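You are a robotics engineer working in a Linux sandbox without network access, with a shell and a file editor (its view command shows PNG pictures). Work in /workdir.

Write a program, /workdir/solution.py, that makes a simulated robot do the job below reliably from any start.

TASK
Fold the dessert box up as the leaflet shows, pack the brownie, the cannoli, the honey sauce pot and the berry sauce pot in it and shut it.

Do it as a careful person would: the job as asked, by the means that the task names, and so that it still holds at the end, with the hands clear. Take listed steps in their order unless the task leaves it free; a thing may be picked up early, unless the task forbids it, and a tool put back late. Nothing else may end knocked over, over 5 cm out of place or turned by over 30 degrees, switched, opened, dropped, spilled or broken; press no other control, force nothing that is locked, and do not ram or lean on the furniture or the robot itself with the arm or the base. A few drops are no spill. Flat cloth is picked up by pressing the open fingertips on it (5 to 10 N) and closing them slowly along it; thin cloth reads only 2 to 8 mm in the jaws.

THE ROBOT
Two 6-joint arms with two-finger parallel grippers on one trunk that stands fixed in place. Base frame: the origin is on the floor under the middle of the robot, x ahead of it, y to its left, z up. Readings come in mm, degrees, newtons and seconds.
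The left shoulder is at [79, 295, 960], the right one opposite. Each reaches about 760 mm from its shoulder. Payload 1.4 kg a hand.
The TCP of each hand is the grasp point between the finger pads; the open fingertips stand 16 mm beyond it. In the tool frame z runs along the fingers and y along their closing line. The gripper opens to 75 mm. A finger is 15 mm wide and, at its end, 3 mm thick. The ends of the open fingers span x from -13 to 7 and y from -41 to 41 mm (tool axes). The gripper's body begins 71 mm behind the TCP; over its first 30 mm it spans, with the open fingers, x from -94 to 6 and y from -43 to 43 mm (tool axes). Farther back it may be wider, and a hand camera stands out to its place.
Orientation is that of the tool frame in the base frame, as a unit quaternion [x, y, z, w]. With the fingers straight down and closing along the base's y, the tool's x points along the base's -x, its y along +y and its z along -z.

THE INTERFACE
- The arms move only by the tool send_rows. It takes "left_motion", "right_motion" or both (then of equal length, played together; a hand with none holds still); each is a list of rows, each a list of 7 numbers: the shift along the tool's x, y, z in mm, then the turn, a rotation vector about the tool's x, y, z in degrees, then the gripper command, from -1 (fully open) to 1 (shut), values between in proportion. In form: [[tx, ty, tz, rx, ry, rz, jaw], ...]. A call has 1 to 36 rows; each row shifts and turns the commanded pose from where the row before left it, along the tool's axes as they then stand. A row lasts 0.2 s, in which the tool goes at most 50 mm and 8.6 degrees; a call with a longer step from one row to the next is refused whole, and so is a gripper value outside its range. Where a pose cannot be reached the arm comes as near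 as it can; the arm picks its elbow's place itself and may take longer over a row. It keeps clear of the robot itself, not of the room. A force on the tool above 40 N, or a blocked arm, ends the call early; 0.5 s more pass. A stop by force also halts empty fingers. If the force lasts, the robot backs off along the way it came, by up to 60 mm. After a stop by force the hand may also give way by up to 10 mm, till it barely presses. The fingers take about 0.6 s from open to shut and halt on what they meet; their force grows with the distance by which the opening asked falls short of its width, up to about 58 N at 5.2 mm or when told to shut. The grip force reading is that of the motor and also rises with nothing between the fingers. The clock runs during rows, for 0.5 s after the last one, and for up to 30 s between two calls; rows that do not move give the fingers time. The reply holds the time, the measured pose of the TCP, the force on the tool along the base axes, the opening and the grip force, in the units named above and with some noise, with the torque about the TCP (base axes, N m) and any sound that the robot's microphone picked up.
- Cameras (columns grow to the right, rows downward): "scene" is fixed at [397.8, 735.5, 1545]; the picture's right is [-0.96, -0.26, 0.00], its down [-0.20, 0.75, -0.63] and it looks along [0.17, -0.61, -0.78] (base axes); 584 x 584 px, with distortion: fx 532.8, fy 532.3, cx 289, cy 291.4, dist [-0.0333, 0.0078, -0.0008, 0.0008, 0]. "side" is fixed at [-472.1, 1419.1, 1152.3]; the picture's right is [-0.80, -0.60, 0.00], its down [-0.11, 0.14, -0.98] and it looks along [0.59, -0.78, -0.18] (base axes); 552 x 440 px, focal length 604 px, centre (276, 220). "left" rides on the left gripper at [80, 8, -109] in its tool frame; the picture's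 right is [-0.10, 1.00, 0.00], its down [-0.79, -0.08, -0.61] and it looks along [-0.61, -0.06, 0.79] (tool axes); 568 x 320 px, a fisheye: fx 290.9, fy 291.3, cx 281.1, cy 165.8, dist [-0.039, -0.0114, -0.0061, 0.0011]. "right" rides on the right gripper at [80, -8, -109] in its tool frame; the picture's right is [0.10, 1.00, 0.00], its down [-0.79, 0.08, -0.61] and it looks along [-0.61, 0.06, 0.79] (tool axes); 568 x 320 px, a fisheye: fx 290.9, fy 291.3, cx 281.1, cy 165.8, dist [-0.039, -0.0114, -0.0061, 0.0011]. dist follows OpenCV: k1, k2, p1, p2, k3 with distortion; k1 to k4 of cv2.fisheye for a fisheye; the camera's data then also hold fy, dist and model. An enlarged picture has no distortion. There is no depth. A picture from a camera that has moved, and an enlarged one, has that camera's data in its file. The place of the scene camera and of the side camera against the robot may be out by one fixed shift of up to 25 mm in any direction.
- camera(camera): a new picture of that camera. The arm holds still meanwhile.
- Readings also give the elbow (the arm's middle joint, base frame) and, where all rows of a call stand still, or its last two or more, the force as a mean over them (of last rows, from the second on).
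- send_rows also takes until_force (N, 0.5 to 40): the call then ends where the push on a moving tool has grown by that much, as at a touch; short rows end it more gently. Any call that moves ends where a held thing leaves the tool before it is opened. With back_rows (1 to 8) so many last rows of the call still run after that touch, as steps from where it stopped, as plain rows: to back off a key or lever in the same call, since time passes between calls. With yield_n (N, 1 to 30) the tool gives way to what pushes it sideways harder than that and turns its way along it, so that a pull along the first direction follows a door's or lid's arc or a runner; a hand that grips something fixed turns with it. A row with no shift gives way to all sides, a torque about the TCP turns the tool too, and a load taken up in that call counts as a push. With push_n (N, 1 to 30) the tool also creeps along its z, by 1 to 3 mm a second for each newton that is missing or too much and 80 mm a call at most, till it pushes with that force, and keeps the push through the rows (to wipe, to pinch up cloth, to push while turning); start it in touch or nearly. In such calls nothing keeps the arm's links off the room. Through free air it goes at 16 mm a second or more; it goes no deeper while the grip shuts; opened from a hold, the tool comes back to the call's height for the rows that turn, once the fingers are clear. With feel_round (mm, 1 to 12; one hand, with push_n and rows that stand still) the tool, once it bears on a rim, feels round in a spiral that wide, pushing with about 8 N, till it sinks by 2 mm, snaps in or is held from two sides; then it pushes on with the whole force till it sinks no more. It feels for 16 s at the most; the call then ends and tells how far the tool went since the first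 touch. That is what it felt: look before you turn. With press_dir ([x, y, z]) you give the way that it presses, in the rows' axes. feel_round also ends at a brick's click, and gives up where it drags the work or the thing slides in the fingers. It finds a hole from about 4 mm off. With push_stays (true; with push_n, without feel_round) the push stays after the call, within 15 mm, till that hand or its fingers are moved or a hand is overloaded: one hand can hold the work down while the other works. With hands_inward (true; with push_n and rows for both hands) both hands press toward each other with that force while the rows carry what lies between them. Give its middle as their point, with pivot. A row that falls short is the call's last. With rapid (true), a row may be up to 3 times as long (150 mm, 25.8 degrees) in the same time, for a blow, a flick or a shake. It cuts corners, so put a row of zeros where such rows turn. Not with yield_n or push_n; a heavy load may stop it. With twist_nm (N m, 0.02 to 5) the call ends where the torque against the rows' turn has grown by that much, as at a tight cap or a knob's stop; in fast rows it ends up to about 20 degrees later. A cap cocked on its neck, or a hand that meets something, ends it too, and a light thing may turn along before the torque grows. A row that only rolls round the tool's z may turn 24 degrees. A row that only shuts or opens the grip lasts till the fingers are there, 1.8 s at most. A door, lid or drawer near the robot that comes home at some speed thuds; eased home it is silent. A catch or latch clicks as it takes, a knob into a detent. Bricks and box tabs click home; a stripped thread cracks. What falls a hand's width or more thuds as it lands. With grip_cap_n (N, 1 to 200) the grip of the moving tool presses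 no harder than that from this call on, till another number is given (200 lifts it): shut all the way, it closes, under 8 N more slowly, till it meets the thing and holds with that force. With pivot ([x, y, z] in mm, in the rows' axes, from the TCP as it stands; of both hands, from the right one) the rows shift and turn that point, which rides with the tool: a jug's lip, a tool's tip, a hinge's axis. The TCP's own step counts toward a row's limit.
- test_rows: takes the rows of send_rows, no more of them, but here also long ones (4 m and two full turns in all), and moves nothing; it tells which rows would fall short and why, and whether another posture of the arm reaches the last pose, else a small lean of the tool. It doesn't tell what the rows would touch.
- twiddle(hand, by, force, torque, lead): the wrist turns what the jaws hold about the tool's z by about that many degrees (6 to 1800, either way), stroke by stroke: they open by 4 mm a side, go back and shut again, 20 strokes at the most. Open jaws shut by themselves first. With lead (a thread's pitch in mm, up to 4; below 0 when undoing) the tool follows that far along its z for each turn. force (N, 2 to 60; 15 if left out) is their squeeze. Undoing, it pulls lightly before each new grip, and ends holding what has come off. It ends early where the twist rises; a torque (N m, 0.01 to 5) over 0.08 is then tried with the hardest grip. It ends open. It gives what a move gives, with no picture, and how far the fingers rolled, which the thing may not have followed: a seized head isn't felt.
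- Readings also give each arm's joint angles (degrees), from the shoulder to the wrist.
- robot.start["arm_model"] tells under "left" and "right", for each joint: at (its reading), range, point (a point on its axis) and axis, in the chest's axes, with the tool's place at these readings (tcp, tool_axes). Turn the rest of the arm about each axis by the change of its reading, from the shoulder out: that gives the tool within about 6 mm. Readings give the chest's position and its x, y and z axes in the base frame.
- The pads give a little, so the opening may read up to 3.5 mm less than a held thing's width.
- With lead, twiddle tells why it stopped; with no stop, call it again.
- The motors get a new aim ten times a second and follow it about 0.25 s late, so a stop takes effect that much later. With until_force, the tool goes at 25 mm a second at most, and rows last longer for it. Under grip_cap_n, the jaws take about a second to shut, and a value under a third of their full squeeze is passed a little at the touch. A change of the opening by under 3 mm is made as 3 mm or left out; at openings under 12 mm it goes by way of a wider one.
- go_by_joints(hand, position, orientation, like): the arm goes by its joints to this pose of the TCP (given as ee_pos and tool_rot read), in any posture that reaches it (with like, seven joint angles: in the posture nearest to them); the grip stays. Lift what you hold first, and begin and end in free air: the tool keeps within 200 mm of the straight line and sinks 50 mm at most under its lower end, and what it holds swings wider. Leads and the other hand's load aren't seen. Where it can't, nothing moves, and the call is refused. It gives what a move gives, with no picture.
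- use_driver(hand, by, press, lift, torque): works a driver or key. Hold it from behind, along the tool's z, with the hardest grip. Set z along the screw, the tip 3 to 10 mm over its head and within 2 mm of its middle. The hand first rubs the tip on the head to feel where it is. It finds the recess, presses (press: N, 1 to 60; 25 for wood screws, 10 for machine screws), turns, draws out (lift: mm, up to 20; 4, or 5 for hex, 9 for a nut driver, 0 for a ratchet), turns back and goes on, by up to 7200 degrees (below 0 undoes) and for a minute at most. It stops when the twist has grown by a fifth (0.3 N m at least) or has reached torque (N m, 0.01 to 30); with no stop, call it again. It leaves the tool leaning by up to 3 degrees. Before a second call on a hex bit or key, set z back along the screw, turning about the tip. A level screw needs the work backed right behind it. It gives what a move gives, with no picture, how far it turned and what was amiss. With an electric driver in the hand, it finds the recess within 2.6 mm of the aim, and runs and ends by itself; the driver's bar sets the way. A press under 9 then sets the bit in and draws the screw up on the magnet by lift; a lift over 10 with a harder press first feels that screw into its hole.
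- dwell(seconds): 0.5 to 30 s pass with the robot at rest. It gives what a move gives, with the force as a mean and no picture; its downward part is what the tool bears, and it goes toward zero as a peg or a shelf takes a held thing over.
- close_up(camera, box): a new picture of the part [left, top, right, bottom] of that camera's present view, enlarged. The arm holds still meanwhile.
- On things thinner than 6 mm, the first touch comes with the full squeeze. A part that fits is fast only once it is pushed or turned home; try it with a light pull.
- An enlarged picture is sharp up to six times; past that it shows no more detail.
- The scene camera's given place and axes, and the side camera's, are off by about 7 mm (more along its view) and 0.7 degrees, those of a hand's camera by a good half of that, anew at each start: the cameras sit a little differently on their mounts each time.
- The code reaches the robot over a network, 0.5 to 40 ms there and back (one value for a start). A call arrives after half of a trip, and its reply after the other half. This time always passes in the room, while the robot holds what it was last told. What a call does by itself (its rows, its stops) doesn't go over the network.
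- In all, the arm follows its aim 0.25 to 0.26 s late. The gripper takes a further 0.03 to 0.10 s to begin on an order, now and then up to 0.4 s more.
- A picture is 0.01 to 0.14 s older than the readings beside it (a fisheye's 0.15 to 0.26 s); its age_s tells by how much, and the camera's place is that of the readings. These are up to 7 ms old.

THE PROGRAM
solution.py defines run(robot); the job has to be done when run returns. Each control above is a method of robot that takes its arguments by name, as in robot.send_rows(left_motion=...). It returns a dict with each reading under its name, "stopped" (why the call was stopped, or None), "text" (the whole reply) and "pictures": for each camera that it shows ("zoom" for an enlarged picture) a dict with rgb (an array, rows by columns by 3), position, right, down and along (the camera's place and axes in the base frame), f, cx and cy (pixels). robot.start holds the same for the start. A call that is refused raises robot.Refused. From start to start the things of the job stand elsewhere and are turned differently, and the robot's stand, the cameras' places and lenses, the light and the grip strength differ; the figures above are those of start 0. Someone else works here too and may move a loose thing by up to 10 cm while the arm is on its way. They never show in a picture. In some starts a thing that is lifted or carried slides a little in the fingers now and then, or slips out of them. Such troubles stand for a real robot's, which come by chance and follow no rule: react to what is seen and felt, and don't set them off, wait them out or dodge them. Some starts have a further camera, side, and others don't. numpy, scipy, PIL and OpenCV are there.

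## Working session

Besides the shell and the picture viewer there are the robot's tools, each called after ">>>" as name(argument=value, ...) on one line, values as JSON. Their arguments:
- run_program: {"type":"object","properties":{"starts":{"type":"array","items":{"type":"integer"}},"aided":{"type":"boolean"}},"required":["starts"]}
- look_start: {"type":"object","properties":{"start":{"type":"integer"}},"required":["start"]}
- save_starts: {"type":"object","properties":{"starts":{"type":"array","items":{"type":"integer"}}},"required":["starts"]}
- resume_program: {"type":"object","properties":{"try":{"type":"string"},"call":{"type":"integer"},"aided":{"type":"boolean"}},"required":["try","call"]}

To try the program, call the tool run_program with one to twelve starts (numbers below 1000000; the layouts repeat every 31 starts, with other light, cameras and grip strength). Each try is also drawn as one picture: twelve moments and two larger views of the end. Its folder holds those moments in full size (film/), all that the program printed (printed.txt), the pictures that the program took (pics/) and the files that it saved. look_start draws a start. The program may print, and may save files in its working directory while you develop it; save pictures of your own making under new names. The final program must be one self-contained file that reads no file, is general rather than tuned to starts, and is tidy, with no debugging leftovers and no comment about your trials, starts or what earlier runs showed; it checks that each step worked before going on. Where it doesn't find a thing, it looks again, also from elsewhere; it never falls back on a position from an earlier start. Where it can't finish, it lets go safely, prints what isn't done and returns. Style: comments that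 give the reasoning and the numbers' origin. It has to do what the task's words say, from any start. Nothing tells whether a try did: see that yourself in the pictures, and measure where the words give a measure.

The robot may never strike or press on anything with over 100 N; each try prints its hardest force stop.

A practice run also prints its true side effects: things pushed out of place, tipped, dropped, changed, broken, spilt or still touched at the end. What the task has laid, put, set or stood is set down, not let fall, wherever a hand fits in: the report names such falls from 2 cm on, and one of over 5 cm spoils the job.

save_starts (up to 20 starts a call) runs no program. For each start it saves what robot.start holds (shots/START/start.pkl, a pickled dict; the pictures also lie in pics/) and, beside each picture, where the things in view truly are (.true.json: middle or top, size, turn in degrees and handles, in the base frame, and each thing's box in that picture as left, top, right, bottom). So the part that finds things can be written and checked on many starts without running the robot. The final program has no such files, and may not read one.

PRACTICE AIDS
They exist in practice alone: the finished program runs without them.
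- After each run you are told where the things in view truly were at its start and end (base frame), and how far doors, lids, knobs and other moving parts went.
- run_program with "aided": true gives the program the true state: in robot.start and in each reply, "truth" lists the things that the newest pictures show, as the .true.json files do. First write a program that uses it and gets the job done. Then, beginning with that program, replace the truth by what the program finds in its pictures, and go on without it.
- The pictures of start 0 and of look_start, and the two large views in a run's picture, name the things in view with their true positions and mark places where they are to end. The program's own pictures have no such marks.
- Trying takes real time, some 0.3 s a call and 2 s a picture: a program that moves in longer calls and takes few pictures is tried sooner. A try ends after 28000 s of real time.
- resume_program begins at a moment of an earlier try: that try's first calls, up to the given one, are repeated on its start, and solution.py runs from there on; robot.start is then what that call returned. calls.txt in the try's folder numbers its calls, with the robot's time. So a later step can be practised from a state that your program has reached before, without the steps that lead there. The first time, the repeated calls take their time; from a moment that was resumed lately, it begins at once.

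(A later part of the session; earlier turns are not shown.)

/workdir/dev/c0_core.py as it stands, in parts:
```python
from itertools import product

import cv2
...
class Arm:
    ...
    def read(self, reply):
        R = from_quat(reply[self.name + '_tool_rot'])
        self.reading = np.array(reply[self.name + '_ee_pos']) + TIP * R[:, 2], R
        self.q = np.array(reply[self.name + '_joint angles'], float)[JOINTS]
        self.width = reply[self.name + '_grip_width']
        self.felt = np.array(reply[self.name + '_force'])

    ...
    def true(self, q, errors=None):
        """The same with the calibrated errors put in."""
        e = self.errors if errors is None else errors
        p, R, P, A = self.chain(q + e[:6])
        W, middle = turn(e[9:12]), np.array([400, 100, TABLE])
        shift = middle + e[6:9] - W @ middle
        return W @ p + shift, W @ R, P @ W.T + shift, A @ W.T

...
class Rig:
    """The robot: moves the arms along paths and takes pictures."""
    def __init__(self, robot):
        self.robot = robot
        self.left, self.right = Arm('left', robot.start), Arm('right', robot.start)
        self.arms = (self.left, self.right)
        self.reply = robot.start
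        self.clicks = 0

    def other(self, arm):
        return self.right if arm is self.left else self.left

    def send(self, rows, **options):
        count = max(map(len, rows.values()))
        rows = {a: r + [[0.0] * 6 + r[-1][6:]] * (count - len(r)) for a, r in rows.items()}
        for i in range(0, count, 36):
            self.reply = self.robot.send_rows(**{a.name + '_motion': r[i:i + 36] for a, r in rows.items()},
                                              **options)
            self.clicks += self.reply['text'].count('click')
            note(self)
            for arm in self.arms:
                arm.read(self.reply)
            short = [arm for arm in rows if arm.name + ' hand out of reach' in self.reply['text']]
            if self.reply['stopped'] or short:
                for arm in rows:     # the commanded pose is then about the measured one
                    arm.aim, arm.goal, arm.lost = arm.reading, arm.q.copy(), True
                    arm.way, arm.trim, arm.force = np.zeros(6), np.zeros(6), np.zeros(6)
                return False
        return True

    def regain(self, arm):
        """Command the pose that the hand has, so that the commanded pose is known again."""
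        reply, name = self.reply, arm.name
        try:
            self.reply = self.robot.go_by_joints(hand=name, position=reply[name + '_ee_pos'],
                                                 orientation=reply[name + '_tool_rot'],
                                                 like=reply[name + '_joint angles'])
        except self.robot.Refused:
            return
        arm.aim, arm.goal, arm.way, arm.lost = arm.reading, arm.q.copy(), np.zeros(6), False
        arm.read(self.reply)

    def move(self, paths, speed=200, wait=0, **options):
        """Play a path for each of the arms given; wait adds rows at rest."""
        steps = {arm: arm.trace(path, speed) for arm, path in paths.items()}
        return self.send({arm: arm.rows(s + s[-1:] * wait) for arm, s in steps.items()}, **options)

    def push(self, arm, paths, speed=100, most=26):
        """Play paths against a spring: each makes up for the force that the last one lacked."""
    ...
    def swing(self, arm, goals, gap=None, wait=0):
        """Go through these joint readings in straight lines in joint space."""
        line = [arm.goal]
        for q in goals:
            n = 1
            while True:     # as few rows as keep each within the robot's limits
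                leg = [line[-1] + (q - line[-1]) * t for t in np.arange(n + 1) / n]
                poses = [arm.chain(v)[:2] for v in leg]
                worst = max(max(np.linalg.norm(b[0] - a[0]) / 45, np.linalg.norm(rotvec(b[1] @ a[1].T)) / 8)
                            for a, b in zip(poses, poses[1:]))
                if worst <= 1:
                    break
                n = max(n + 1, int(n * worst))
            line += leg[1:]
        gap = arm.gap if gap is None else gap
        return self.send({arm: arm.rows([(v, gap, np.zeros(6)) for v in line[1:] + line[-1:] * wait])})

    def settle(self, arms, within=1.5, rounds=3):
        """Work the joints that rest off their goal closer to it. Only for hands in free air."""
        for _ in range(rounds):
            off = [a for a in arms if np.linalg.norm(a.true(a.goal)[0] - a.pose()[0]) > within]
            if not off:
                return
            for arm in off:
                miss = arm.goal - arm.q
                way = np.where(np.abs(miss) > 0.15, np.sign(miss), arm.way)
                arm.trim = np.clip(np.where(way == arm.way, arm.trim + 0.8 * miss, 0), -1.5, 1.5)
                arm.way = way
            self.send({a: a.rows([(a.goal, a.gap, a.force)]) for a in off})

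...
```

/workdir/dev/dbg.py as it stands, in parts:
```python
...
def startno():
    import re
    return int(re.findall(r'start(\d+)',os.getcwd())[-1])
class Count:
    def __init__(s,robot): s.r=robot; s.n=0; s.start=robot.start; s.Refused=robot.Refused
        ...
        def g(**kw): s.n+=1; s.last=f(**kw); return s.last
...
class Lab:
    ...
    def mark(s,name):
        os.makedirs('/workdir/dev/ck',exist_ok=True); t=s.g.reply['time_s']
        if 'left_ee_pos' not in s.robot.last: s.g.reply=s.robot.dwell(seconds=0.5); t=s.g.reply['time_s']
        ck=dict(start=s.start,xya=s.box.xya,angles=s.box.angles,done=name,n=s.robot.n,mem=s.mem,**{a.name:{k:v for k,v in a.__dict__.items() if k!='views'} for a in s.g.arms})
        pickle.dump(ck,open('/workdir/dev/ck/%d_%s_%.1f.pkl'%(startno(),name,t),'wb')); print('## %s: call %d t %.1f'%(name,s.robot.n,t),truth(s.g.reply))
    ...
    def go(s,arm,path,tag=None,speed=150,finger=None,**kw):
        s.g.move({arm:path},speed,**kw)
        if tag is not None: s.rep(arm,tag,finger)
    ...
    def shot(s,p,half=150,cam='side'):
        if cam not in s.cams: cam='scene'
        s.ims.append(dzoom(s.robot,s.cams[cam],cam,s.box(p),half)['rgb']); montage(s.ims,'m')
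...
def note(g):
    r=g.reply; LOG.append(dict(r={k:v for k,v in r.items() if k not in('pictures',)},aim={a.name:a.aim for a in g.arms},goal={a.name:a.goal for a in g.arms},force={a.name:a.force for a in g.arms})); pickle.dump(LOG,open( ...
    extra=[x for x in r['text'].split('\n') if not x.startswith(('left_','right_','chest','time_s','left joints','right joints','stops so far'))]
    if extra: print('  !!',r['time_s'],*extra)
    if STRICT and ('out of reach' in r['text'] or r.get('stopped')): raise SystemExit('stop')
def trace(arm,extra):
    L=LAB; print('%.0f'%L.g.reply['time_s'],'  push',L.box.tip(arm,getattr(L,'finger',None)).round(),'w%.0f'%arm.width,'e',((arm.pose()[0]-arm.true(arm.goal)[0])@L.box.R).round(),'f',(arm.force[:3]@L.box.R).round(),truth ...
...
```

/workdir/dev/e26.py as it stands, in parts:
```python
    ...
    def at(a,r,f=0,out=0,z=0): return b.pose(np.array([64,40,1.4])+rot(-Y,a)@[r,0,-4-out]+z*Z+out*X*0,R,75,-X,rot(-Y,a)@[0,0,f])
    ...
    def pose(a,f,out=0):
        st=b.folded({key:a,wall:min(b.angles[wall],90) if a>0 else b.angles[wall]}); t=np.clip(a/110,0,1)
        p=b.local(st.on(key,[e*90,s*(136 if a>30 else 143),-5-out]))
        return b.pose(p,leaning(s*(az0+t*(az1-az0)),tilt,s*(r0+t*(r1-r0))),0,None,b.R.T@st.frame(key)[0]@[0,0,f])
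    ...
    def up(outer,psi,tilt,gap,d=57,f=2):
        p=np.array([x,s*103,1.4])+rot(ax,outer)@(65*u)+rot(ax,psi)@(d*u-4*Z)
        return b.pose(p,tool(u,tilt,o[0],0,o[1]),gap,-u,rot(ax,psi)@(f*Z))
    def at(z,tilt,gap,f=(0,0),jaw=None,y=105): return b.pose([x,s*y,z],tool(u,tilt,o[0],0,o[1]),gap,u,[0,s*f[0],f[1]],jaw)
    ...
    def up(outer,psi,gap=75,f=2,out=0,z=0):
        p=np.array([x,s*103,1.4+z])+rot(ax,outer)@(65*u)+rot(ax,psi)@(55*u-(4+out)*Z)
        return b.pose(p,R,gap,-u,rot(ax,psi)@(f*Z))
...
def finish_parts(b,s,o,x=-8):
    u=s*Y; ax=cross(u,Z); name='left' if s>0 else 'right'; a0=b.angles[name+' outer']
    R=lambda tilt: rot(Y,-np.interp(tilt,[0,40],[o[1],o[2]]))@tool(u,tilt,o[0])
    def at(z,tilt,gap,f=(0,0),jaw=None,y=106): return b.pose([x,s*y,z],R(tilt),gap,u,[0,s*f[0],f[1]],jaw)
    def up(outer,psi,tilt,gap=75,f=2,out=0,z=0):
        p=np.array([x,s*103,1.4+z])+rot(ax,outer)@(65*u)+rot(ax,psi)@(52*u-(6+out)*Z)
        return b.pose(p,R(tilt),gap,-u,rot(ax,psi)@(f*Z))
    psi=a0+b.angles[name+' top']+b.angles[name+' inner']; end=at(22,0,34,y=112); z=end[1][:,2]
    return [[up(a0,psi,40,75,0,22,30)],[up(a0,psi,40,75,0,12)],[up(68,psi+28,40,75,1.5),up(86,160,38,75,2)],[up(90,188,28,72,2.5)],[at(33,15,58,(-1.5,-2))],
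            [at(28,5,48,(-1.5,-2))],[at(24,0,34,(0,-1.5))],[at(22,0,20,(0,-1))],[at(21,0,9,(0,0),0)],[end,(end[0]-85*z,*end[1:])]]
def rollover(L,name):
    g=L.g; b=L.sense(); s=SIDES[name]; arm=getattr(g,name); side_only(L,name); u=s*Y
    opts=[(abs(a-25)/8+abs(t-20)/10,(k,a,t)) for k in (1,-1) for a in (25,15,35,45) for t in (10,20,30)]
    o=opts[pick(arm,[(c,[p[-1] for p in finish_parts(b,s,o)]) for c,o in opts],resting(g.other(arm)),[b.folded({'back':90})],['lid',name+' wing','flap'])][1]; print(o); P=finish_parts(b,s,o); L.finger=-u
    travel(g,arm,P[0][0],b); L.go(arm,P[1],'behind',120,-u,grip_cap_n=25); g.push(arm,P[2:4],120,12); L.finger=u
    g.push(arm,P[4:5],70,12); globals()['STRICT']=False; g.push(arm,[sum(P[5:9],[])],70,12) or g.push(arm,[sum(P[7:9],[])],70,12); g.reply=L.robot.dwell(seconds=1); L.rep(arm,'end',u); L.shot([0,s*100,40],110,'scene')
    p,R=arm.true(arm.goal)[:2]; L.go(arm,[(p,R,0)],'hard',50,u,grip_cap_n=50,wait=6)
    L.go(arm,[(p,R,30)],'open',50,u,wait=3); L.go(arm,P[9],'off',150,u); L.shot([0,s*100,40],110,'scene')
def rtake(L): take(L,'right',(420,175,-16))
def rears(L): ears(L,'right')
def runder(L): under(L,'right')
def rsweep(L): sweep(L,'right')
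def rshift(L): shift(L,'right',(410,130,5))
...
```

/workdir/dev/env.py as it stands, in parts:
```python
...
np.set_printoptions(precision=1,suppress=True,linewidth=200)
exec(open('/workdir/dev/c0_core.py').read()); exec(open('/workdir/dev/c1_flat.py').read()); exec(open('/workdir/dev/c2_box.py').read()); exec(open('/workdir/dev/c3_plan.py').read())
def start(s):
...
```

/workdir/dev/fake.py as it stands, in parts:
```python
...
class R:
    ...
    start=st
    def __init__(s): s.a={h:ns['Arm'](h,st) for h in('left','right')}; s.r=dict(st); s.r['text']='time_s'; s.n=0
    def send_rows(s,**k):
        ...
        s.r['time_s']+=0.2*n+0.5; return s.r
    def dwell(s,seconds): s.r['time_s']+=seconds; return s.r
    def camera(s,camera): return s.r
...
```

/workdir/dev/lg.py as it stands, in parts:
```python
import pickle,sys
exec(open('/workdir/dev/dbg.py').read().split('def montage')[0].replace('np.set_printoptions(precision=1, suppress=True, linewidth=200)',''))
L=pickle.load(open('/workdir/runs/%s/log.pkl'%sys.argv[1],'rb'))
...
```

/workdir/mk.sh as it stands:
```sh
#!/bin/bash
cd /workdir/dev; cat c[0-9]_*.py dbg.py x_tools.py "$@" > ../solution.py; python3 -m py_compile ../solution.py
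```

>>> resume_program(try="046_start21", call=115, aided=true)

```text
start 21: the program ran to its end; ended at 251 s after 13 calls; force stops 0; side effects: dessert box front is still touched; dessert box left front ear is still touched; picture: runs/048_start21/film.png
truly, at the start (base frame, mm): dessert box middle [386.0, 152.0, 741.0], turned -87.0 degrees; brownie middle [471.0, -182.0, 762.0], turned -103.0 degrees; dessert box inside top [390.0, 152.0, 743.0], turned -87.0 degrees; cannoli middle [546.0, -178.0, 763.0], turned -91.0 degrees; honey sauce pot middle [399.0, -141.0, 762.0], turned -95.0 degrees; berry sauce pot middle [329.0, -190.0, 762.0], turned -95.0 degrees; dessert box front wall middle [290.0, 147.0, 741.0], turned to 0.0 degrees (shut 90.0, open 0.0); dessert box right front ear middle [297.0, 19.0, 741.0], turned to -0.0 degrees (shut 90.0, open 0.0); dessert box right outer wall middle [392.0, 16.0, 741.0], turned to 0.0 degrees (shut 90.0, open 0.0); dessert box left front ear middle [284.0, 276.0, 741.0], turned to -0.0 degrees (shut 90.0, open 0.0); dessert box left outer wall middle [379.0, 288.0, 741.0], turned to 0.0 degrees (shut 90.0, open 0.0); dessert box right wall top middle [394.0, -20.0, 741.0], turned to 0.0 degrees (shut 90.0, open 0.0); dessert box back wall middle [482.0, 157.0, 741.0], turned to -0.0 degrees (shut 90.0, open 0.0); dessert box left wall top middle [378.0, 324.0, 741.0], turned to 0.0 degrees (shut 90.0, open 0.0); dessert box right inner wall middle [396.0, -55.0, 741.0], turned to 0.0 degrees (shut 90.0, open 0.0); dessert box right back ear middle [487.0, 28.0, 741.0], turned to 0.0 degrees (shut 90.0, open 0.0)
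truly, at the end (base frame, mm): dessert box middle [419.0, 129.0, 741.0], turned -85.0 degrees; brownie middle [471.0, -182.0, 762.0], turned -103.0 degrees; dessert box inside top [423.0, 129.0, 743.0], turned -85.0 degrees; cannoli middle [546.0, -179.0, 763.0], turned -91.0 degrees; honey sauce pot middle [399.0, -141.0, 762.0], turned -95.0 degrees; berry sauce pot middle [329.0, -191.0, 762.0], turned -95.0 degrees; dessert box front wall middle [356.0, 124.0, 774.0], turned to 91.4 degrees (shut 90.0, open 0.0); dessert box right wall top middle [427.0, 26.0, 808.0], turned to 58.9 degrees (shut 90.0, open 0.0); dessert box left front ear middle [345.0, 252.0, 773.0], turned to 0.2 degrees (shut 90.0, open 0.0); dessert box right front ear middle [393.0, 26.0, 772.0], turned to 89.5 degrees (shut 90.0, open 0.0); dessert box right inner wall middle [425.0, 51.0, 787.0], turned to 79.1 degrees (shut 90.0, open 0.0); dessert box right outer wall middle [427.0, 24.0, 774.0], turned to 87.3 degrees (shut 90.0, open 0.0); dessert box left outer wall middle [407.0, 264.0, 742.0], turned to 0.1 degrees (shut 90.0, open 0.0); dessert box right back ear middle [462.0, 32.0, 773.0], turned to 89.4 degrees (shut 90.0, open 0.0); dessert box right lid wing middle [494.0, 19.0, 870.0], turned to 6.0 degrees (shut 90.0, open 0.0); dessert box back wall middle [483.0, 134.0, 774.0], turned to 89.3 degrees (shut 90.0, open 0.0)
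truly, parts that move: dessert box front wall turns from 90 (shut) to 0 (open) degrees: 0 at the start, 0 to 92.2 on the way, 91.4 at the end; dessert box right front ear turns from 90 (shut) to 0 (open) degrees: -0 at the start, -0 to 90.1 on the way, 89.5 at the end; dessert box right outer wall turns from 90 (shut) to 0 (open) degrees: 0 at the start, 0 to 90.5 on the way, 87.3 at the end; dessert box left front ear turns from 90 (shut) to 0 (open) degrees: -0 at the start, -0.8 to 0.2 on the way, 0.2 at the end; dessert box left outer wall turns from 90 (shut) to 0 (open) degrees: 0 at the start, 0 to 0.1 on the way, 0.1 at the end; dessert box right wall top turns from 90 (shut) to 0 (open) degrees: 0 at the start, 0 to 80.3 on the way, 58.9 at the end; dessert box back wall turns from 90 (shut) to 0 (open) degrees: -0 at the start, -0 to 92.1 on the way, 89.3 at the end; dessert box left wall top turns from 90 (shut) to 0 (open) degrees: 0 at the start, 0 to 0.3 on the way, 0.3 at the end
pick 15.081374355064572 20 [97. 27. 35. 17.]
(-1, 35, 30)
238 behind r [ -14. -143.  101.] F [ 2. -1.  3.] w 75.0 box(418,129,741,y5,t0) B=92 F=92 rI=9 rO=45 rT=50 rbe=88 rfe=88 rw=-1
239   push [-16. -66.  79.] w75 e [ -9.  -6. -11.] f [-0.  1. -2.] B=92 F=92 rI=12 rO=76 rT=75 rbe=89 rfe=89 rw=-1
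240   push [-11. -53.  65.] w72 e [-3. -2. -1.] f [ 1.  0. -2.] B=92 F=92 rI=20 rO=80 rT=80 rbe=89 rfe=89 rw=-1
241   push [   2. -109.   36.] w59 e [11. -2.  3.] f [ 0.  2. -2.] B=92 F=92 rI=40 rO=81 rT=76 rbe=89 rfe=89 rw=-1
243   push [   5. -109.   36.] w36 e [13. 11. 16.] f [0. 0. 0.] B=91 F=92 rI=94 rO=86 rT=44 rbe=89 rfe=89 rw=2
245 end r [   5. -109.   36.] F [5. 4. 2.] w 36.4 B=91 F=92 rI=102 rO=87 rT=41 rbe=89 rfe=90 rw=10
247 hard r [   3. -103.   35.] F [5. 4. 0.] w 8.8 B=89 F=91 rI=125 rO=90 rT=52 rbe=90 rfe=90 rw=6
248 open r [   2. -111.   34.] F [3. 2. 0.] w 29.8 B=89 F=91 rI=97 rO=89 rT=56 rbe=90 rfe=90 rw=6
250 off r [ -52. -107.   97.] F [ 4.  4. -0.] w 33.8 box(419,129,741,y5,t0) B=89 F=91 rI=85 rO=88 rT=59 rbe=89 rfe=90 rw=6
## rroll: call 128 t 250.7 box(419,129,741,y5,t0) B=89 F=91 rI=79 rO=87 rT=59 rbe=89 rfe=90 rw=6
```

View /workdir/runs/048_start21/m.png

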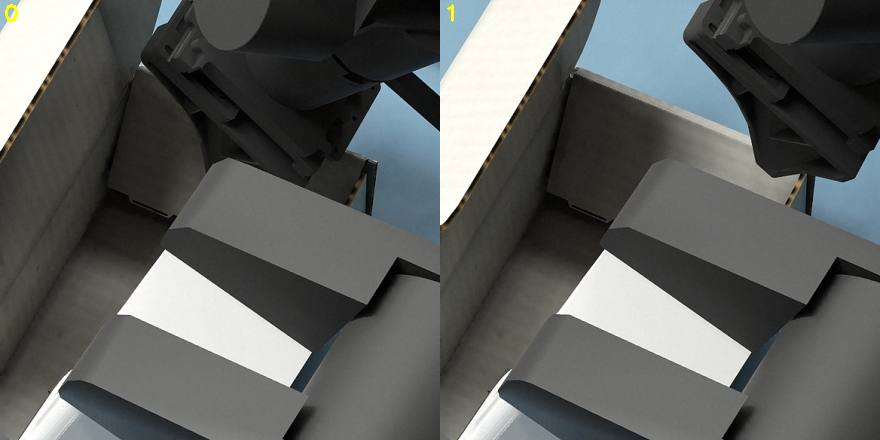

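```bash
cd /workdir
python3 - <<'E'
s=open('dev/e26.py').read()
a=s.index("    return [[up(a0,psi,40,75,0,22,30)]"); b=s.index('def rollover')
s=s[:a]+'''    return [[up(a0,psi,40,75,0,22,30)],[up(a0,psi,40,75,0,12)],[up(68,psi+28,40,75,1.5),up(86,160,38,75,2)],[up(90,184,24,70,2.5)],[at(55,3,58,(-5,-2))],
            [at(48,0,56,(-5,-5)),at(42,-2,52,(-5,-6))],[at(35,-2,48,(-5,-6)),at(29,-2,44,(-5,-6))],[at(24,-2,39,(-4,-6)),at(20,-2,33,(-4,-6))],[at(17,-2,27,(-3,-6)),at(15,-2,21,(-2,-6))],[at(14,-1,14,(-1,-5))],[end,(end[0]-85*z,*end[1:])]]
'''+s[b:]
a=s.index("    g.push(arm,P[4:5],70,12); globals"); b=s.index("def rtake(L)")
s=s[:a]+'''    globals()['STRICT']=False
    for p in P[4:10]: L.go(arm,p,'step',50,u); print('      tilt',np.degrees(np.arcsin(-arm.pose()[1][:,2]@b.R@u)).round(1))
    L.shot([0,s*100,40],110,'scene'); p,R=arm.true(arm.goal)[:2]
    for cap in (20,35,200): L.go(arm,[(p,R,0,[0,0,-4])],'hard%d'%cap,50,u,grip_cap_n=cap,wait=5)
    L.shot([0,s*100,40],110,'scene'); L.go(arm,[(p,R,14)],'ease',50,u,wait=3); L.go(arm,[(p,R,0)],'again',50,u,wait=3)
    L.go(arm,[(p,R,30)],'open',50,u,wait=3); L.go(arm,P[10],'off',150,u); L.shot([0,s*100,40],110,'scene')
'''+s[b:]
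open('dev/e26.py','w').write(s)
E
./mk.sh e26.py; time python3 dev/fake.py 21 v 2>&1 | grep -v '^[0-9]' | tail -9
```

```text
pick 14.811526434771448 20 [102.  19.  21.  17.]
(-1, 35, 30)
      tilt 1.3
      tilt -3.6
      tilt -3.7
      tilt -2.2
      tilt -0.4
      tilt 0.6
fake ok 21 148 s 78 calls
real	0m3.705s
user	0m3.704s
sys	0m0.099s
```

>>> resume_program(try="046_start21", call=115, aided=true)

```text
start 21: the program ran to its end; ended at 262 s after 21 calls; force stops 0; side effects: dessert box front is still touched; picture: runs/049_start21/film.png
truly, at the start (base frame, mm): dessert box middle [386.0, 152.0, 741.0], turned -87.0 degrees; brownie middle [471.0, -182.0, 762.0], turned -103.0 degrees; dessert box inside top [390.0, 152.0, 743.0], turned -87.0 degrees; cannoli middle [546.0, -178.0, 763.0], turned -91.0 degrees; honey sauce pot middle [399.0, -141.0, 762.0], turned -95.0 degrees; berry sauce pot middle [329.0, -190.0, 762.0], turned -95.0 degrees; dessert box front wall middle [290.0, 147.0, 741.0], turned to 0.0 degrees (shut 90.0, open 0.0); dessert box right front ear middle [297.0, 19.0, 741.0], turned to -0.0 degrees (shut 90.0, open 0.0); dessert box right outer wall middle [392.0, 16.0, 741.0], turned to 0.0 degrees (shut 90.0, open 0.0); dessert box left front ear middle [284.0, 276.0, 741.0], turned to -0.0 degrees (shut 90.0, open 0.0); dessert box left outer wall middle [379.0, 288.0, 741.0], turned to 0.0 degrees (shut 90.0, open 0.0); dessert box right wall top middle [394.0, -20.0, 741.0], turned to 0.0 degrees (shut 90.0, open 0.0); dessert box back wall middle [482.0, 157.0, 741.0], turned to -0.0 degrees (shut 90.0, open 0.0); dessert box left wall top middle [378.0, 324.0, 741.0], turned to 0.0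 degrees (shut 90.0, open 0.0); dessert box right inner wall middle [396.0, -55.0, 741.0], turned to 0.0 degrees (shut 90.0, open 0.0); dessert box right back ear middle [487.0, 28.0, 741.0], turned to 0.0 degrees (shut 90.0, open 0.0)
truly, at the end (base frame, mm): dessert box middle [419.0, 128.0, 743.0], turned -86.0 degrees; brownie middle [471.0, -182.0, 762.0], turned -103.0 degrees; dessert box inside top [423.0, 128.0, 744.0], turned -86.0 degrees; cannoli middle [546.0, -179.0, 763.0], turned -91.0 degrees; honey sauce pot middle [399.0, -141.0, 762.0], turned -95.0 degrees; berry sauce pot middle [329.0, -191.0, 762.0], turned -95.0 degrees; dessert box front wall middle [356.0, 124.0, 775.0], turned to 91.5 degrees (shut 90.0, open 0.0); dessert box right inner wall middle [426.0, 17.0, 808.0], turned to 64.5 degrees (shut 90.0, open 0.0); dessert box left front ear middle [348.0, 252.0, 773.0], turned to -0.8 degrees (shut 90.0, open 0.0); dessert box right front ear middle [391.0, 25.0, 774.0], turned to 88.3 degrees (shut 90.0, open 0.0); dessert box right wall top middle [428.0, -15.0, 798.0], turned to 51.1 degrees (shut 90.0, open 0.0); dessert box right outer wall middle [427.0, 4.0, 769.0], turned to 51.1 degrees (shut 90.0, open 0.0); dessert box left outer wall middle [410.0, 263.0, 742.0], turned to 0.5 degrees (shut 90.0, open 0.0); dessert box right back ear middle [460.0, 29.0, 774.0], turned to 88.1 degrees (shut 90.0, open 0.0); dessert box right lid wing middle [488.0, 17.0, 872.0], turned to -1.2 degrees (shut 90.0, open 0.0); dessert box back wall middle [482.0, 132.0, 775.0], turned to 91.2 degrees (shut 90.0, open 0.0)
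truly, parts that move: dessert box front wall turns from 90 (shut) to 0 (open) degrees: 0 at the start, 0 to 92.2 on the way, 91.5 at the end; dessert box right front ear turns from 90 (shut) to 0 (open) degrees: -0 at the start, -0 to 89.6 on the way, 88.3 at the end; dessert box right outer wall turns from 90 (shut) to 0 (open) degrees: 0 at the start, 0 to 90 on the way, 51.1 at the end; dessert box left front ear turns from 90 (shut) to 0 (open) degrees: -0 at the start, -0.8 to 0.6 on the way, -0.8 at the end; dessert box left outer wall turns from 90 (shut) to 0 (open) degrees: 0 at the start, 0 to 0.5 on the way, 0.5 at the end; dessert box right wall top turns from 90 (shut) to 0 (open) degrees: 0 at the start, 0 to 83.5 on the way, 51.1 at the end; dessert box back wall turns from 90 (shut) to 0 (open) degrees: -0 at the start, -0 to 92 on the way, 91.2 at the end; dessert box left wall top turns from 90 (shut) to 0 (open) degrees: 0 at the start, 0 to 0.3 on the way, 0.3 at the end
pick 15.081374355064572 20 [97. 27. 24. 17.]
(-1, 35, 30)
238 behind r [ -14. -143.  100.] F [ 2. -1.  3.] w 75.0 box(418,129,741,y5,t0) B=92 F=92 rI=9 rO=45 rT=50 rbe=88 rfe=88 rw=-1
239   push [-16. -66.  78.] w75 e [ -8.  -6. -11.] f [-0.  1. -2.] B=92 F=92 rI=12 rO=77 rT=75 rbe=89 rfe=89 rw=-1
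241   push [-12. -52.  64.] w71 e [-4. -2. -5.] f [ 0.  0. -2.] B=92 F=92 rI=18 rO=81 rT=81 rbe=89 rfe=89 rw=-1
242 step r [  -2. -111.   49.] F [ -2. -12.   1.] w 58.9 B=91 F=91 rI=27 rO=83 rT=84 rbe=89 rfe=89 rw=-1
      tilt 2.9
243 step r [  -3. -109.   43.] F [ -1. -10.   6.] w 52.0 B=91 F=91 rI=48 rO=85 rT=77 rbe=89 rfe=89 rw=-1
      tilt -2.1
244 step r [  -6. -108.   26.] F [ 1. -4.  7.] w 44.3 B=91 F=91 rI=66 rO=87 rT=76 rbe=90 rfe=90 rw=-1
      tilt -2.1
  !! 246.0 stopped in row 2 (right hand): the held thing left the tool; the commanded pose is now the measured one
246 step r [  -7. -105.   15.] F [1. 1. 1.] w 31.4 box(418,129,742,y5,t0) B=91 F=91 rI=80 rO=88 rT=77 rbe=90 rfe=90 rw=-1
      tilt -1.5
  !! 247.8 stopped in row 3 (right hand): the held thing left the tool; the commanded pose is now the measured one
248 step r [  -9. -105.   10.] F [-1. -0.  1.] w 19.9 box(419,129,742,y5,t0) B=91 F=91 rI=95 rO=89 rT=74 rbe=90 rfe=90 rw=-1
      tilt -1.3
249 step r [  -8. -104.   11.] F [5. 4. 2.] w 15.5 box(419,129,742,y4,t0) B=91 F=91 rI=101 rO=90 rT=72 rbe=90 rfe=90 rw=-1
      tilt -0.9
251 hard20 r [  -7. -104.   11.] F [5. 6. 1.] w 8.6 B=91 F=91 rI=111 rO=90 rT=69 rbe=90 rfe=90 rw=-1
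252 hard35 r [  -8. -104.   11.] F [4. 4. 1.] w 8.5 B=91 F=91 rI=111 rO=90 rT=69 rbe=90 rfe=90 rw=-1
254 hard200 r [  -8. -104.   11.] F [4. 5. 1.] w 8.5 B=91 F=91 rI=111 rO=90 rT=69 rbe=90 rfe=90 rw=-1
256 ease r [ -10. -107.   10.] F [ 3.  4. -3.] w 14.6 B=91 F=91 rI=107 rO=90 rT=69 rbe=90 rfe=90 rw=-1
257 again r [  -9. -104.   10.] F [2. 2. 0.] w 8.4 B=91 F=91 rI=111 rO=90 rT=69 rbe=90 rfe=90 rw=-1
259 open r [  -9. -115.   11.] F [ 2.  3. -2.] w 30.4 box(420,129,742,y4,t0) B=91 F=91 rI=100 rO=89 rT=69 rbe=90 rfe=90 rw=-1
260 off r [ -57. -109.   94.] F [ 4.  4. -1.] w 34.6 box(419,128,743,y4,t1) B=91 F=92 rI=64 rO=51 rT=51 rbe=88 rfe=88 rw=-1
## rroll: call 136 t 261.6 box(419,128,743,y4,t1) B=91 F=92 rI=64 rO=51 rT=51 rbe=88 rfe=88 rw=-1
```

View /workdir/runs/049_start21/m.png

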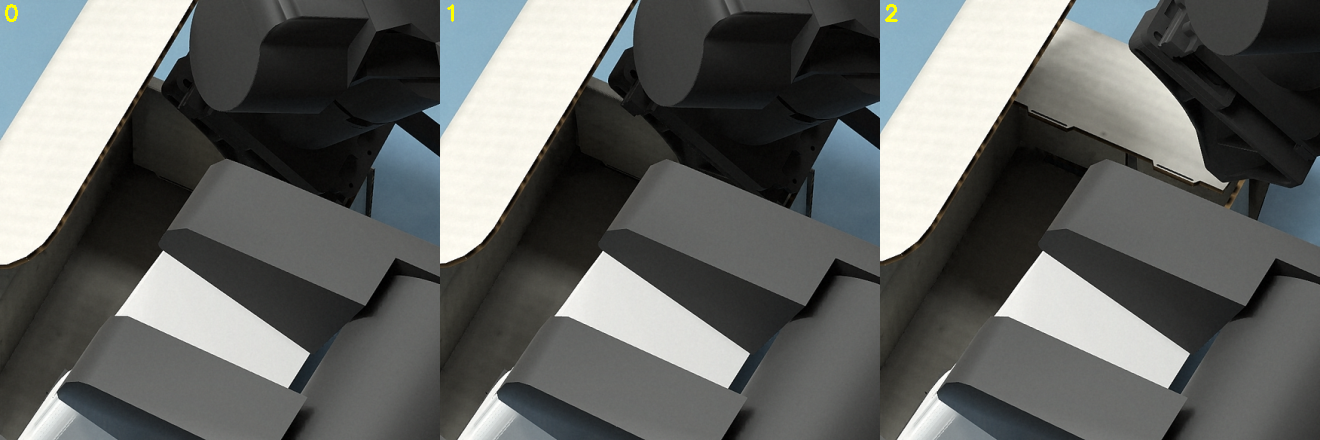

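```bash
cd /workdir; ls runs/049_start21/pics | tail; tail -22 runs/049_start21/calls.txt; python3 - <<'E'
import pickle
L=pickle.load(open('runs/049_start21/log.pkl','rb'))
for e in L[-7:-5]:
    r=e['r']; print(r['text'][-900:]); 
    for t in r['truth']:
        if 'right' in t['name'] or t['name']=='dessert box': print({k:v for k,v in t.items() if k!='box'})
E
```

```text
162_zoom.json
162_zoom.png
166_zoom.json
166_zoom.png
172_zoom.json
172_zoom.png
115 232.0 s send_rows
116 236.9 s send_rows
117 237.9 s send_rows
118 239.4 s send_rows
119 240.6 s send_rows
120 242.3 s send_rows
121 243.3 s send_rows
122 244.2 s send_rows
123 246.0 s send_rows
124 247.8 s send_rows
125 248.8 s send_rows
126 248.8 s close_up
127 250.6 s send_rows
128 252.3 s send_rows
129 254.1 s send_rows
130 254.1 s close_up
131 255.5 s send_rows
132 257.1 s send_rows
133 258.6 s send_rows
134 260.4 s send_rows
135 260.5 s close_up
136 261.6 s dwell
time_s: 250.6
left_ee_pos: [346.8, 167.2, 787.2]
left_tool_rot: [0.683, -0.674, 0.214, 0.185]
left_force: [-1.6, 1.6, 2.4]
left_mean force: [-0.92, 1.15, 1.7]
left_wrist_torque: [0.17, -0.44, 0.3]
left_grip_width: 2.3
left_grasp_force: 55.8
left_joint angles: [1.2, 28.1, 0.0, 134.5, 13.6, 57.3, 93.0]
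left_elbow: [203.8, 296.9, 1193.0]
right_ee_pos: [406.8, 35.7, 773.9]
right_tool_rot: [-0.044, 0.95, 0.027, 0.307]
right_force: [4.9, 6.7, 1.3]
right_mean force: [3.43, 4.78, 1.11]
right_wrist_torque: [-0.06, 0.1, -0.15]
right_grip_width: 8.6
right_grasp_force: 28.1
right_joint angles: [48.7, 42.6, 0.0, 99.1, 9.6, 112.7, 37.6]
right_elbow: [190.9, -151.0, 1154.1]
right joints allow a turn about the tool's z of: [80.0, -60.0]
chest position: [-0.2, 0.1, 959.8]
chest axes: [[1.0, 0.0, 0.0001], [0.0, 1.0, 0.0], [-0.0001, 0.0, 1.0]]
{'name': 'dessert box', 'centre': [419.0, 129.0, 742.0], 'size': [206.0, 128.0, 3.0], 'yaw': -86.0, 'tilt': 0, 'foot_top_z': [740.0, 743.0]}
{'name': 'dessert box right front ear', 'centre': [392.0, 27.0, 772.0], 'handles': [[415.0, 29.0, 768.0]], 'moves': 'turns', 'axis': [0.02, 0.0, 1.0], 'pivot': [363.0, 25.0, 775.0], 'now': 89.6, 'shut_open': [90.0, 0.0]}
{'name': 'dessert box right outer wall', 'centre': [427.0, 26.0, 774.0], 'moves': 'turns', 'axis': [-1.0, -0.07, 0.0], 'pivot': [427.0, 26.0, 742.0], 'now': 90.0, 'shut_open': [90.0, 0.0]}
{'name': 'dessert box right inner wall', 'centre': [426.0, 33.0, 777.0], 'handles': [[426.0, 33.0, 753.0]], 'moves': 'turns', 'axis': [-1.0, -0.07, 0.0], 'pivot': [426.0, 33.0, 809.0], 'now': 110.8, 'shut_open': [90.0, 0.0]}
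{'name': 'dessert box right wall top', 'centre': [426.0, 30.0, 808.0], 'moves': 'turns', 'axis': [-1.0, -0.07, 0.0], 'pivot': [427.0, 26.0, 807.0], 'now': 69.3, 'shut_open': [90.0, 0.0]}
{'name': 'dessert box right back ear', 'centre': [461.0, 32.0, 772.0], 'handles': [[438.0, 30.0, 768.0]], 'moves': 'turns', 'axis': [0.02, 0.0, -1.0], 'pivot': [490.0, 34.0, 775.0], 'now': 89.6, 'shut_open': [90.0, 0.0]}
{'name': 'dessert box right lid wing', 'centre': [488.0, 18.0, 870.0], 'handles': [[490.0, -6.0, 883.0]], 'moves': 'turns', 'axis': [0.04, 0.0, -1.0], 'pivot': [486.0, 42.0, 867.0], 'now': -1.2, 'shut_open': [90.0, 0.0]}
time_s: 252.3
left_ee_pos: [346.9, 167.2, 787.2]
left_tool_rot: [0.683, -0.674, 0.215, 0.184]
left_force: [-0.8, 1.2, 1.5]
left_mean force: [-0.78, 0.6, 1.66]
left_wrist_torque: [0.27, -0.4, 0.25]
left_grip_width: 2.3
left_grasp_force: 55.8
left_joint angles: [1.2, 28.1, 0.0, 134.5, 13.6, 57.3, 93.0]
left_elbow: [203.8, 296.9, 1193.0]
right_ee_pos: [406.5, 35.8, 774.0]
right_tool_rot: [-0.044, 0.95, 0.027, 0.307]
right_force: [3.7, 4.7, 1.4]
right_mean force: [4.03, 5.13, 0.56]
right_wrist_torque: [-0.07, 0.11, -0.09]
right_grip_width: 8.5
right_grasp_force: 39.7
right_joint angles: [48.8, 42.6, 0.0, 99.2, 9.6, 112.7, 37.6]
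right_elbow: [190.9, -151.0, 1154.1]
right joints allow a turn about the tool's z of: [80.0, -60.0]
chest position: [-0.2, 0.1, 959.8]
chest axes: [[1.0, 0.0, 0.0001], [0.0, 1.0, 0.0], [-0.0001, 0.0, 1.0]]
{'name': 'dessert box', 'centre': [419.0, 129.0, 742.0], 'size': [206.0, 128.0, 3.0], 'yaw': -86.0, 'tilt': 0, 'foot_top_z': [740.0, 743.0]}
{'name': 'dessert box right front ear', 'centre': [392.0, 27.0, 772.0], 'handles': [[415.0, 29.0, 768.0]], 'moves': 'turns', 'axis': [0.02, 0.0, 1.0], 'pivot': [363.0, 25.0, 775.0], 'now': 89.6, 'shut_open': [90.0, 0.0]}
{'name': 'dessert box right outer wall', 'centre': [427.0, 26.0, 774.0], 'moves': 'turns', 'axis': [-1.0, -0.07, 0.0], 'pivot': [427.0, 26.0, 742.0], 'now': 90.0, 'shut_open': [90.0, 0.0]}
{'name': 'dessert box right inner wall', 'centre': [426.0, 33.0, 777.0], 'handles': [[426.0, 33.0, 753.0]], 'moves': 'turns', 'axis': [-1.0, -0.07, 0.0], 'pivot': [426.0, 33.0, 809.0], 'now': 110.9, 'shut_open': [90.0, 0.0]}
{'name': 'dessert box right wall top', 'centre': [426.0, 30.0, 808.0], 'moves': 'turns', 'axis': [-1.0, -0.07, 0.0], 'pivot': [427.0, 26.0, 807.0], 'now': 69.2, 'shut_open': [90.0, 0.0]}
{'name': 'dessert box right back ear', 'centre': [461.0, 32.0, 772.0], 'handles': [[438.0, 30.0, 768.0]], 'moves': 'turns', 'axis': [0.02, 0.0, -1.0], 'pivot': [490.0, 34.0, 775.0], 'now': 89.6, 'shut_open': [90.0, 0.0]}
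{'name': 'dessert box right lid wing', 'centre': [488.0, 18.0, 870.0], 'handles': [[490.0, -6.0, 883.0]], 'moves': 'turns', 'axis': [0.04, 0.0, -1.0], 'pivot': [486.0, 42.0, 867.0], 'now': -1.2, 'shut_open': [90.0, 0.0]}
```

```bash
cd /workdir; python3 - <<'E'
import pickle
L=pickle.load(open('runs/049_start21/log.pkl','rb'))
for e in L:
    r=e['r']; print(r['time_s'],r['left_force'],r['left_ee_pos'],r['right_grip_width'],r['right_grasp_force'],r['stopped'])
E
cat > /tmp/z.py <<'E'
import cv2,numpy as np,glob
a=cv2.imread('/workdir/runs/049_start21/pics/172_zoom.png'); print(a.shape)
h,w=a.shape[:2]
cv2.imwrite('/tmp/z.png',cv2.resize(a[int(h*.15):int(h*.5),int(w*.25):int(w*.85)],None,fx=3,fy=3,interpolation=cv2.INTER_CUBIC))
E
python3 /tmp/z.py
```

```text
236.9 [-5.1, 3.0, 23.1] [344.4, 167.2, 782.4] 75.0 0.1 None
237.9 [-4.0, 1.0, 22.6] [344.5, 167.2, 782.4] 75.0 0.1 None
239.4 [-4.8, 2.4, 23.1] [344.5, 167.2, 782.4] 75.0 0.1 None
240.6 [-4.0, 2.9, 22.2] [344.5, 167.2, 782.4] 71.0 0.3 None
242.3 [-6.1, 2.5, 23.5] [343.9, 167.2, 782.4] 58.9 3.5 None
243.3 [-5.4, 3.9, 24.0] [343.9, 167.2, 782.3] 52.0 3.0 None
244.2 [-5.9, 3.5, 23.4] [343.9, 167.2, 782.3] 44.3 3.3 None
246.0 [-2.6, 0.9, 5.8] [346.0, 166.5, 786.8] 31.4 2.0 stopped in row 2 (right hand): the held thing left the tool; the commanded pose is now the measured one
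247.8 [-1.4, 0.3, 2.2] [346.4, 167.0, 787.3] 19.9 2.6 stopped in row 3 (right hand): the held thing left the tool; the commanded pose is now the measured one
248.8 [-0.8, 1.3, 1.2] [346.5, 167.1, 787.2] 15.5 7.9 None
250.6 [-1.6, 1.6, 2.4] [346.8, 167.2, 787.2] 8.6 28.1 None
252.3 [-0.8, 1.2, 1.5] [346.9, 167.2, 787.2] 8.5 39.7 None
254.1 [-1.3, 0.7, 1.9] [346.9, 167.2, 787.3] 8.5 39.3 None
255.5 [-0.2, 0.0, 2.5] [347.0, 167.2, 787.4] 14.6 0.0 None
257.1 [0.2, 0.6, 0.9] [347.5, 167.2, 787.7] 8.4 55.9 None
258.6 [-1.0, 0.4, 2.4] [347.7, 167.2, 787.8] 30.4 0.0 None
260.4 [0.5, 0.0, 1.0] [347.7, 166.6, 788.4] 34.6 0.1 None
(584, 584, 3)
```

View /tmp/z.png

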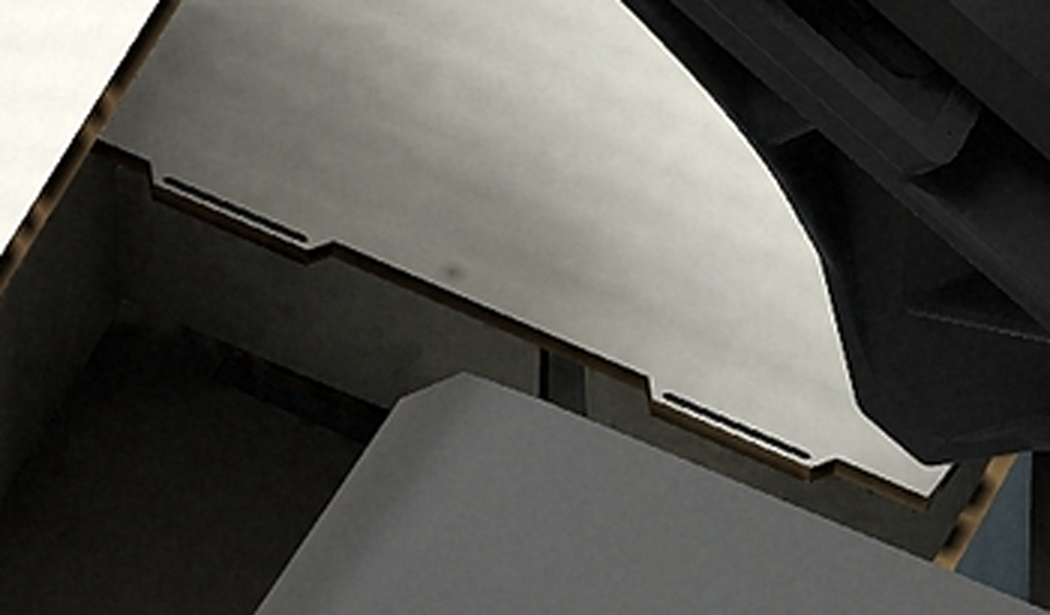

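```bash
cd /workdir
python3 - <<'E'
s=open('dev/c0_core.py').read()
a=s.index("    def send(self, rows, **options):"); b=s.index("    def regain(self, arm):")
s=s[:a]+'''    def send(self, steps, **options):
        """Play steps (joint goals, gap, force) for the arms given. False if the robot stopped them."""
        count = max(map(len, steps.values()))
        steps = {arm: s + s[-1:] * (count - len(s)) for arm, s in steps.items()}
        done = 0
        while done < count:
            rows, index = {arm: [] for arm in steps}, []
            while done + len(set(index)) < count and len(index) < 32:
                i = done + len(set(index))
                new = {arm: arm.rows([s[i]]) for arm, s in steps.items()}
                most = max(map(len, new.values()))
                for arm, r in new.items():
                    rows[arm] += r + [[0.0] * 6 + r[-1][6:]] * (most - len(r))
                index += [i] * most
            before = {arm: arm.reading for arm in self.arms}
            self.reply = self.robot.send_rows(**{a.name + '_motion': r for a, r in rows.items()}, **options)
            text, stopped = self.reply['text'], self.reply['stopped']
            self.clicks += text.count('click')
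            note(self)
            for arm in self.arms:
                arm.read(self.reply)
            done = index[-1] + 1
            short = [arm for arm in rows if arm.name + ' hand out of reach' in text]
            if not stopped and not short:
                continue
            meant = {arm: (arm.goal, arm.gap, arm.force) for arm in self.arms}
            for arm in self.arms if stopped else short:     # the measured pose has become the commanded one
                arm.aim, arm.goal, arm.lost = arm.reading if arm in rows else before[arm], arm.q.copy(), True
                arm.way, arm.trim, arm.force = np.zeros(6), np.zeros(6), np.zeros(6)
            row = re.search(r'row (\\d+).*left the tool', stopped or '')
            if not (row and self.sliding):
                return False
            done = min(index[min(int(row[1]), len(index)) - 1] + 1, count - 1)
            steps = {**{arm: [m] * count for arm, m in meant.items() if m[2].any()}, **steps}
        return True

'''+s[b:]
s=s.replace("from itertools import product\n","import re\nfrom itertools import product\n")
s=s.replace("        self.clicks = 0\n","        self.clicks = 0\n        self.sliding = True     # whether card may leave the jaws without that ending a move\n")
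s=s.replace("""        steps = {arm: arm.trace(path, speed) for arm, path in paths.items()}
        return self.send({arm: arm.rows(s + s[-1:] * wait) for arm, s in steps.items()}, **options)""","""        steps = {arm: arm.trace(path, speed) for arm, path in paths.items()}
        return self.send({arm: s + s[-1:] * wait for arm, s in steps.items()}, **options)""")
s=s.replace("self.send({arm: arm.rows([(v, gap, np.zeros(6)) for v in line[1:] + line[-1:] * wait])})","self.send({arm: [(v, gap, np.zeros(6)) for v in line[1:] + line[-1:] * wait]})")
s=s.replace("self.send({a: a.rows([(a.goal, a.gap, a.force)]) for a in off})","self.send({a: [(a.goal, a.gap, a.force)] for a in off})")
open('dev/c0_core.py','w').write(s)
s=open('dev/dbg.py').read()
s=s.replace("if STRICT and ('out of reach' in r['text'] or r.get('stopped'))","if STRICT and ('out of reach' in r['text'] or (r.get('stopped') and 'left the tool' not in r['stopped']))").replace("'left joints','right joints'","'left joints','right joints','left_mean','right_mean'")
open('dev/dbg.py','w').write(s)
s=open('dev/e26.py').read()
a=s.index("    globals()['STRICT']=False"); b=s.index("def rtake(L)")
s=s[:a]+'''    L.go(arm,sum(P[4:7],[]),'half',50,u); L.mark('rnudge'); squeeze(L,arm,P,u)
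def squeeze(L,arm,P,u):
    g=L.g; p,R=P[9][0][:2]; b=L.box; h=g.other(arm)
    def at(z,gap,down): return (p+(z-14)*Z,R,gap,np.r_[-down*Z-b.R@u])
    L.go(arm,[at(27,36,4),at(26,28,4),at(26,20,4)],'near',50,u)
    L.go(arm,[at(26,0,4)],'shut12',50,u,grip_cap_n=12,wait=6)
    for z,f in ((22,10),(16,16),(10,22)): L.go(arm,[at(z,0,f)],'down',50,u,wait=2)
    L.shot([0,-100,40],110,'scene')
    L.go(arm,[at(12,0,8)],'hard',50,u,grip_cap_n=200,wait=4); L.go(arm,[at(12,0,24)],'hard down',50,u,wait=3)
    L.go(arm,[at(14,0,0)],'relax',50,u); L.go(arm,[at(15,30,0)],'open',50,u,wait=3); L.go(arm,P[10],'off',150,u); L.shot([0,-100,40],110,'scene')
    t=g.reply['time_s']; a=arm.aim; g.regain(arm); print('regain',g.reply['time_s']-t,arm.aim[0]-a[0],arm.reading[0]-arm.aim[0],g.reply['text'][:0],h.felt)
    p,R=arm.true(arm.goal)[:2]; L.go(arm,[(p+20*Z,R),(p+40*Z,R)],'up',80); print(arm.pose()[0]-p-40*Z)
'''+s[b:]
s=s.replace("L.mark('rnudge'); ","")
open('dev/e26.py','w').write(s)
f=open('dev/fake.py').read()
if 'go_by_joints' not in f:
    f=f.replace("    def dwell(","    def go_by_joints(s,**k): return s.r\n    def dwell(").replace("s.r['text']='time_s'","s.r['text']='time_s'; s.r['stopped']=None")
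    open('dev/fake.py','w').write(f)
E
./mk.sh e26.py; time python3 dev/fake.py 21 v 2>&1 | grep -v '^[0-9]' | tail -4
```

```text
(-1, 35, 30)
regain 0.0 [ 0. -0. -0.] [0. 0. 0.]  [-0.3  0.  -1. ]
[ 1.3  1.9 15.3]
fake ok 21 151 s 77 calls
real	0m3.522s
user	0m3.610s
sys	0m0.062s
```

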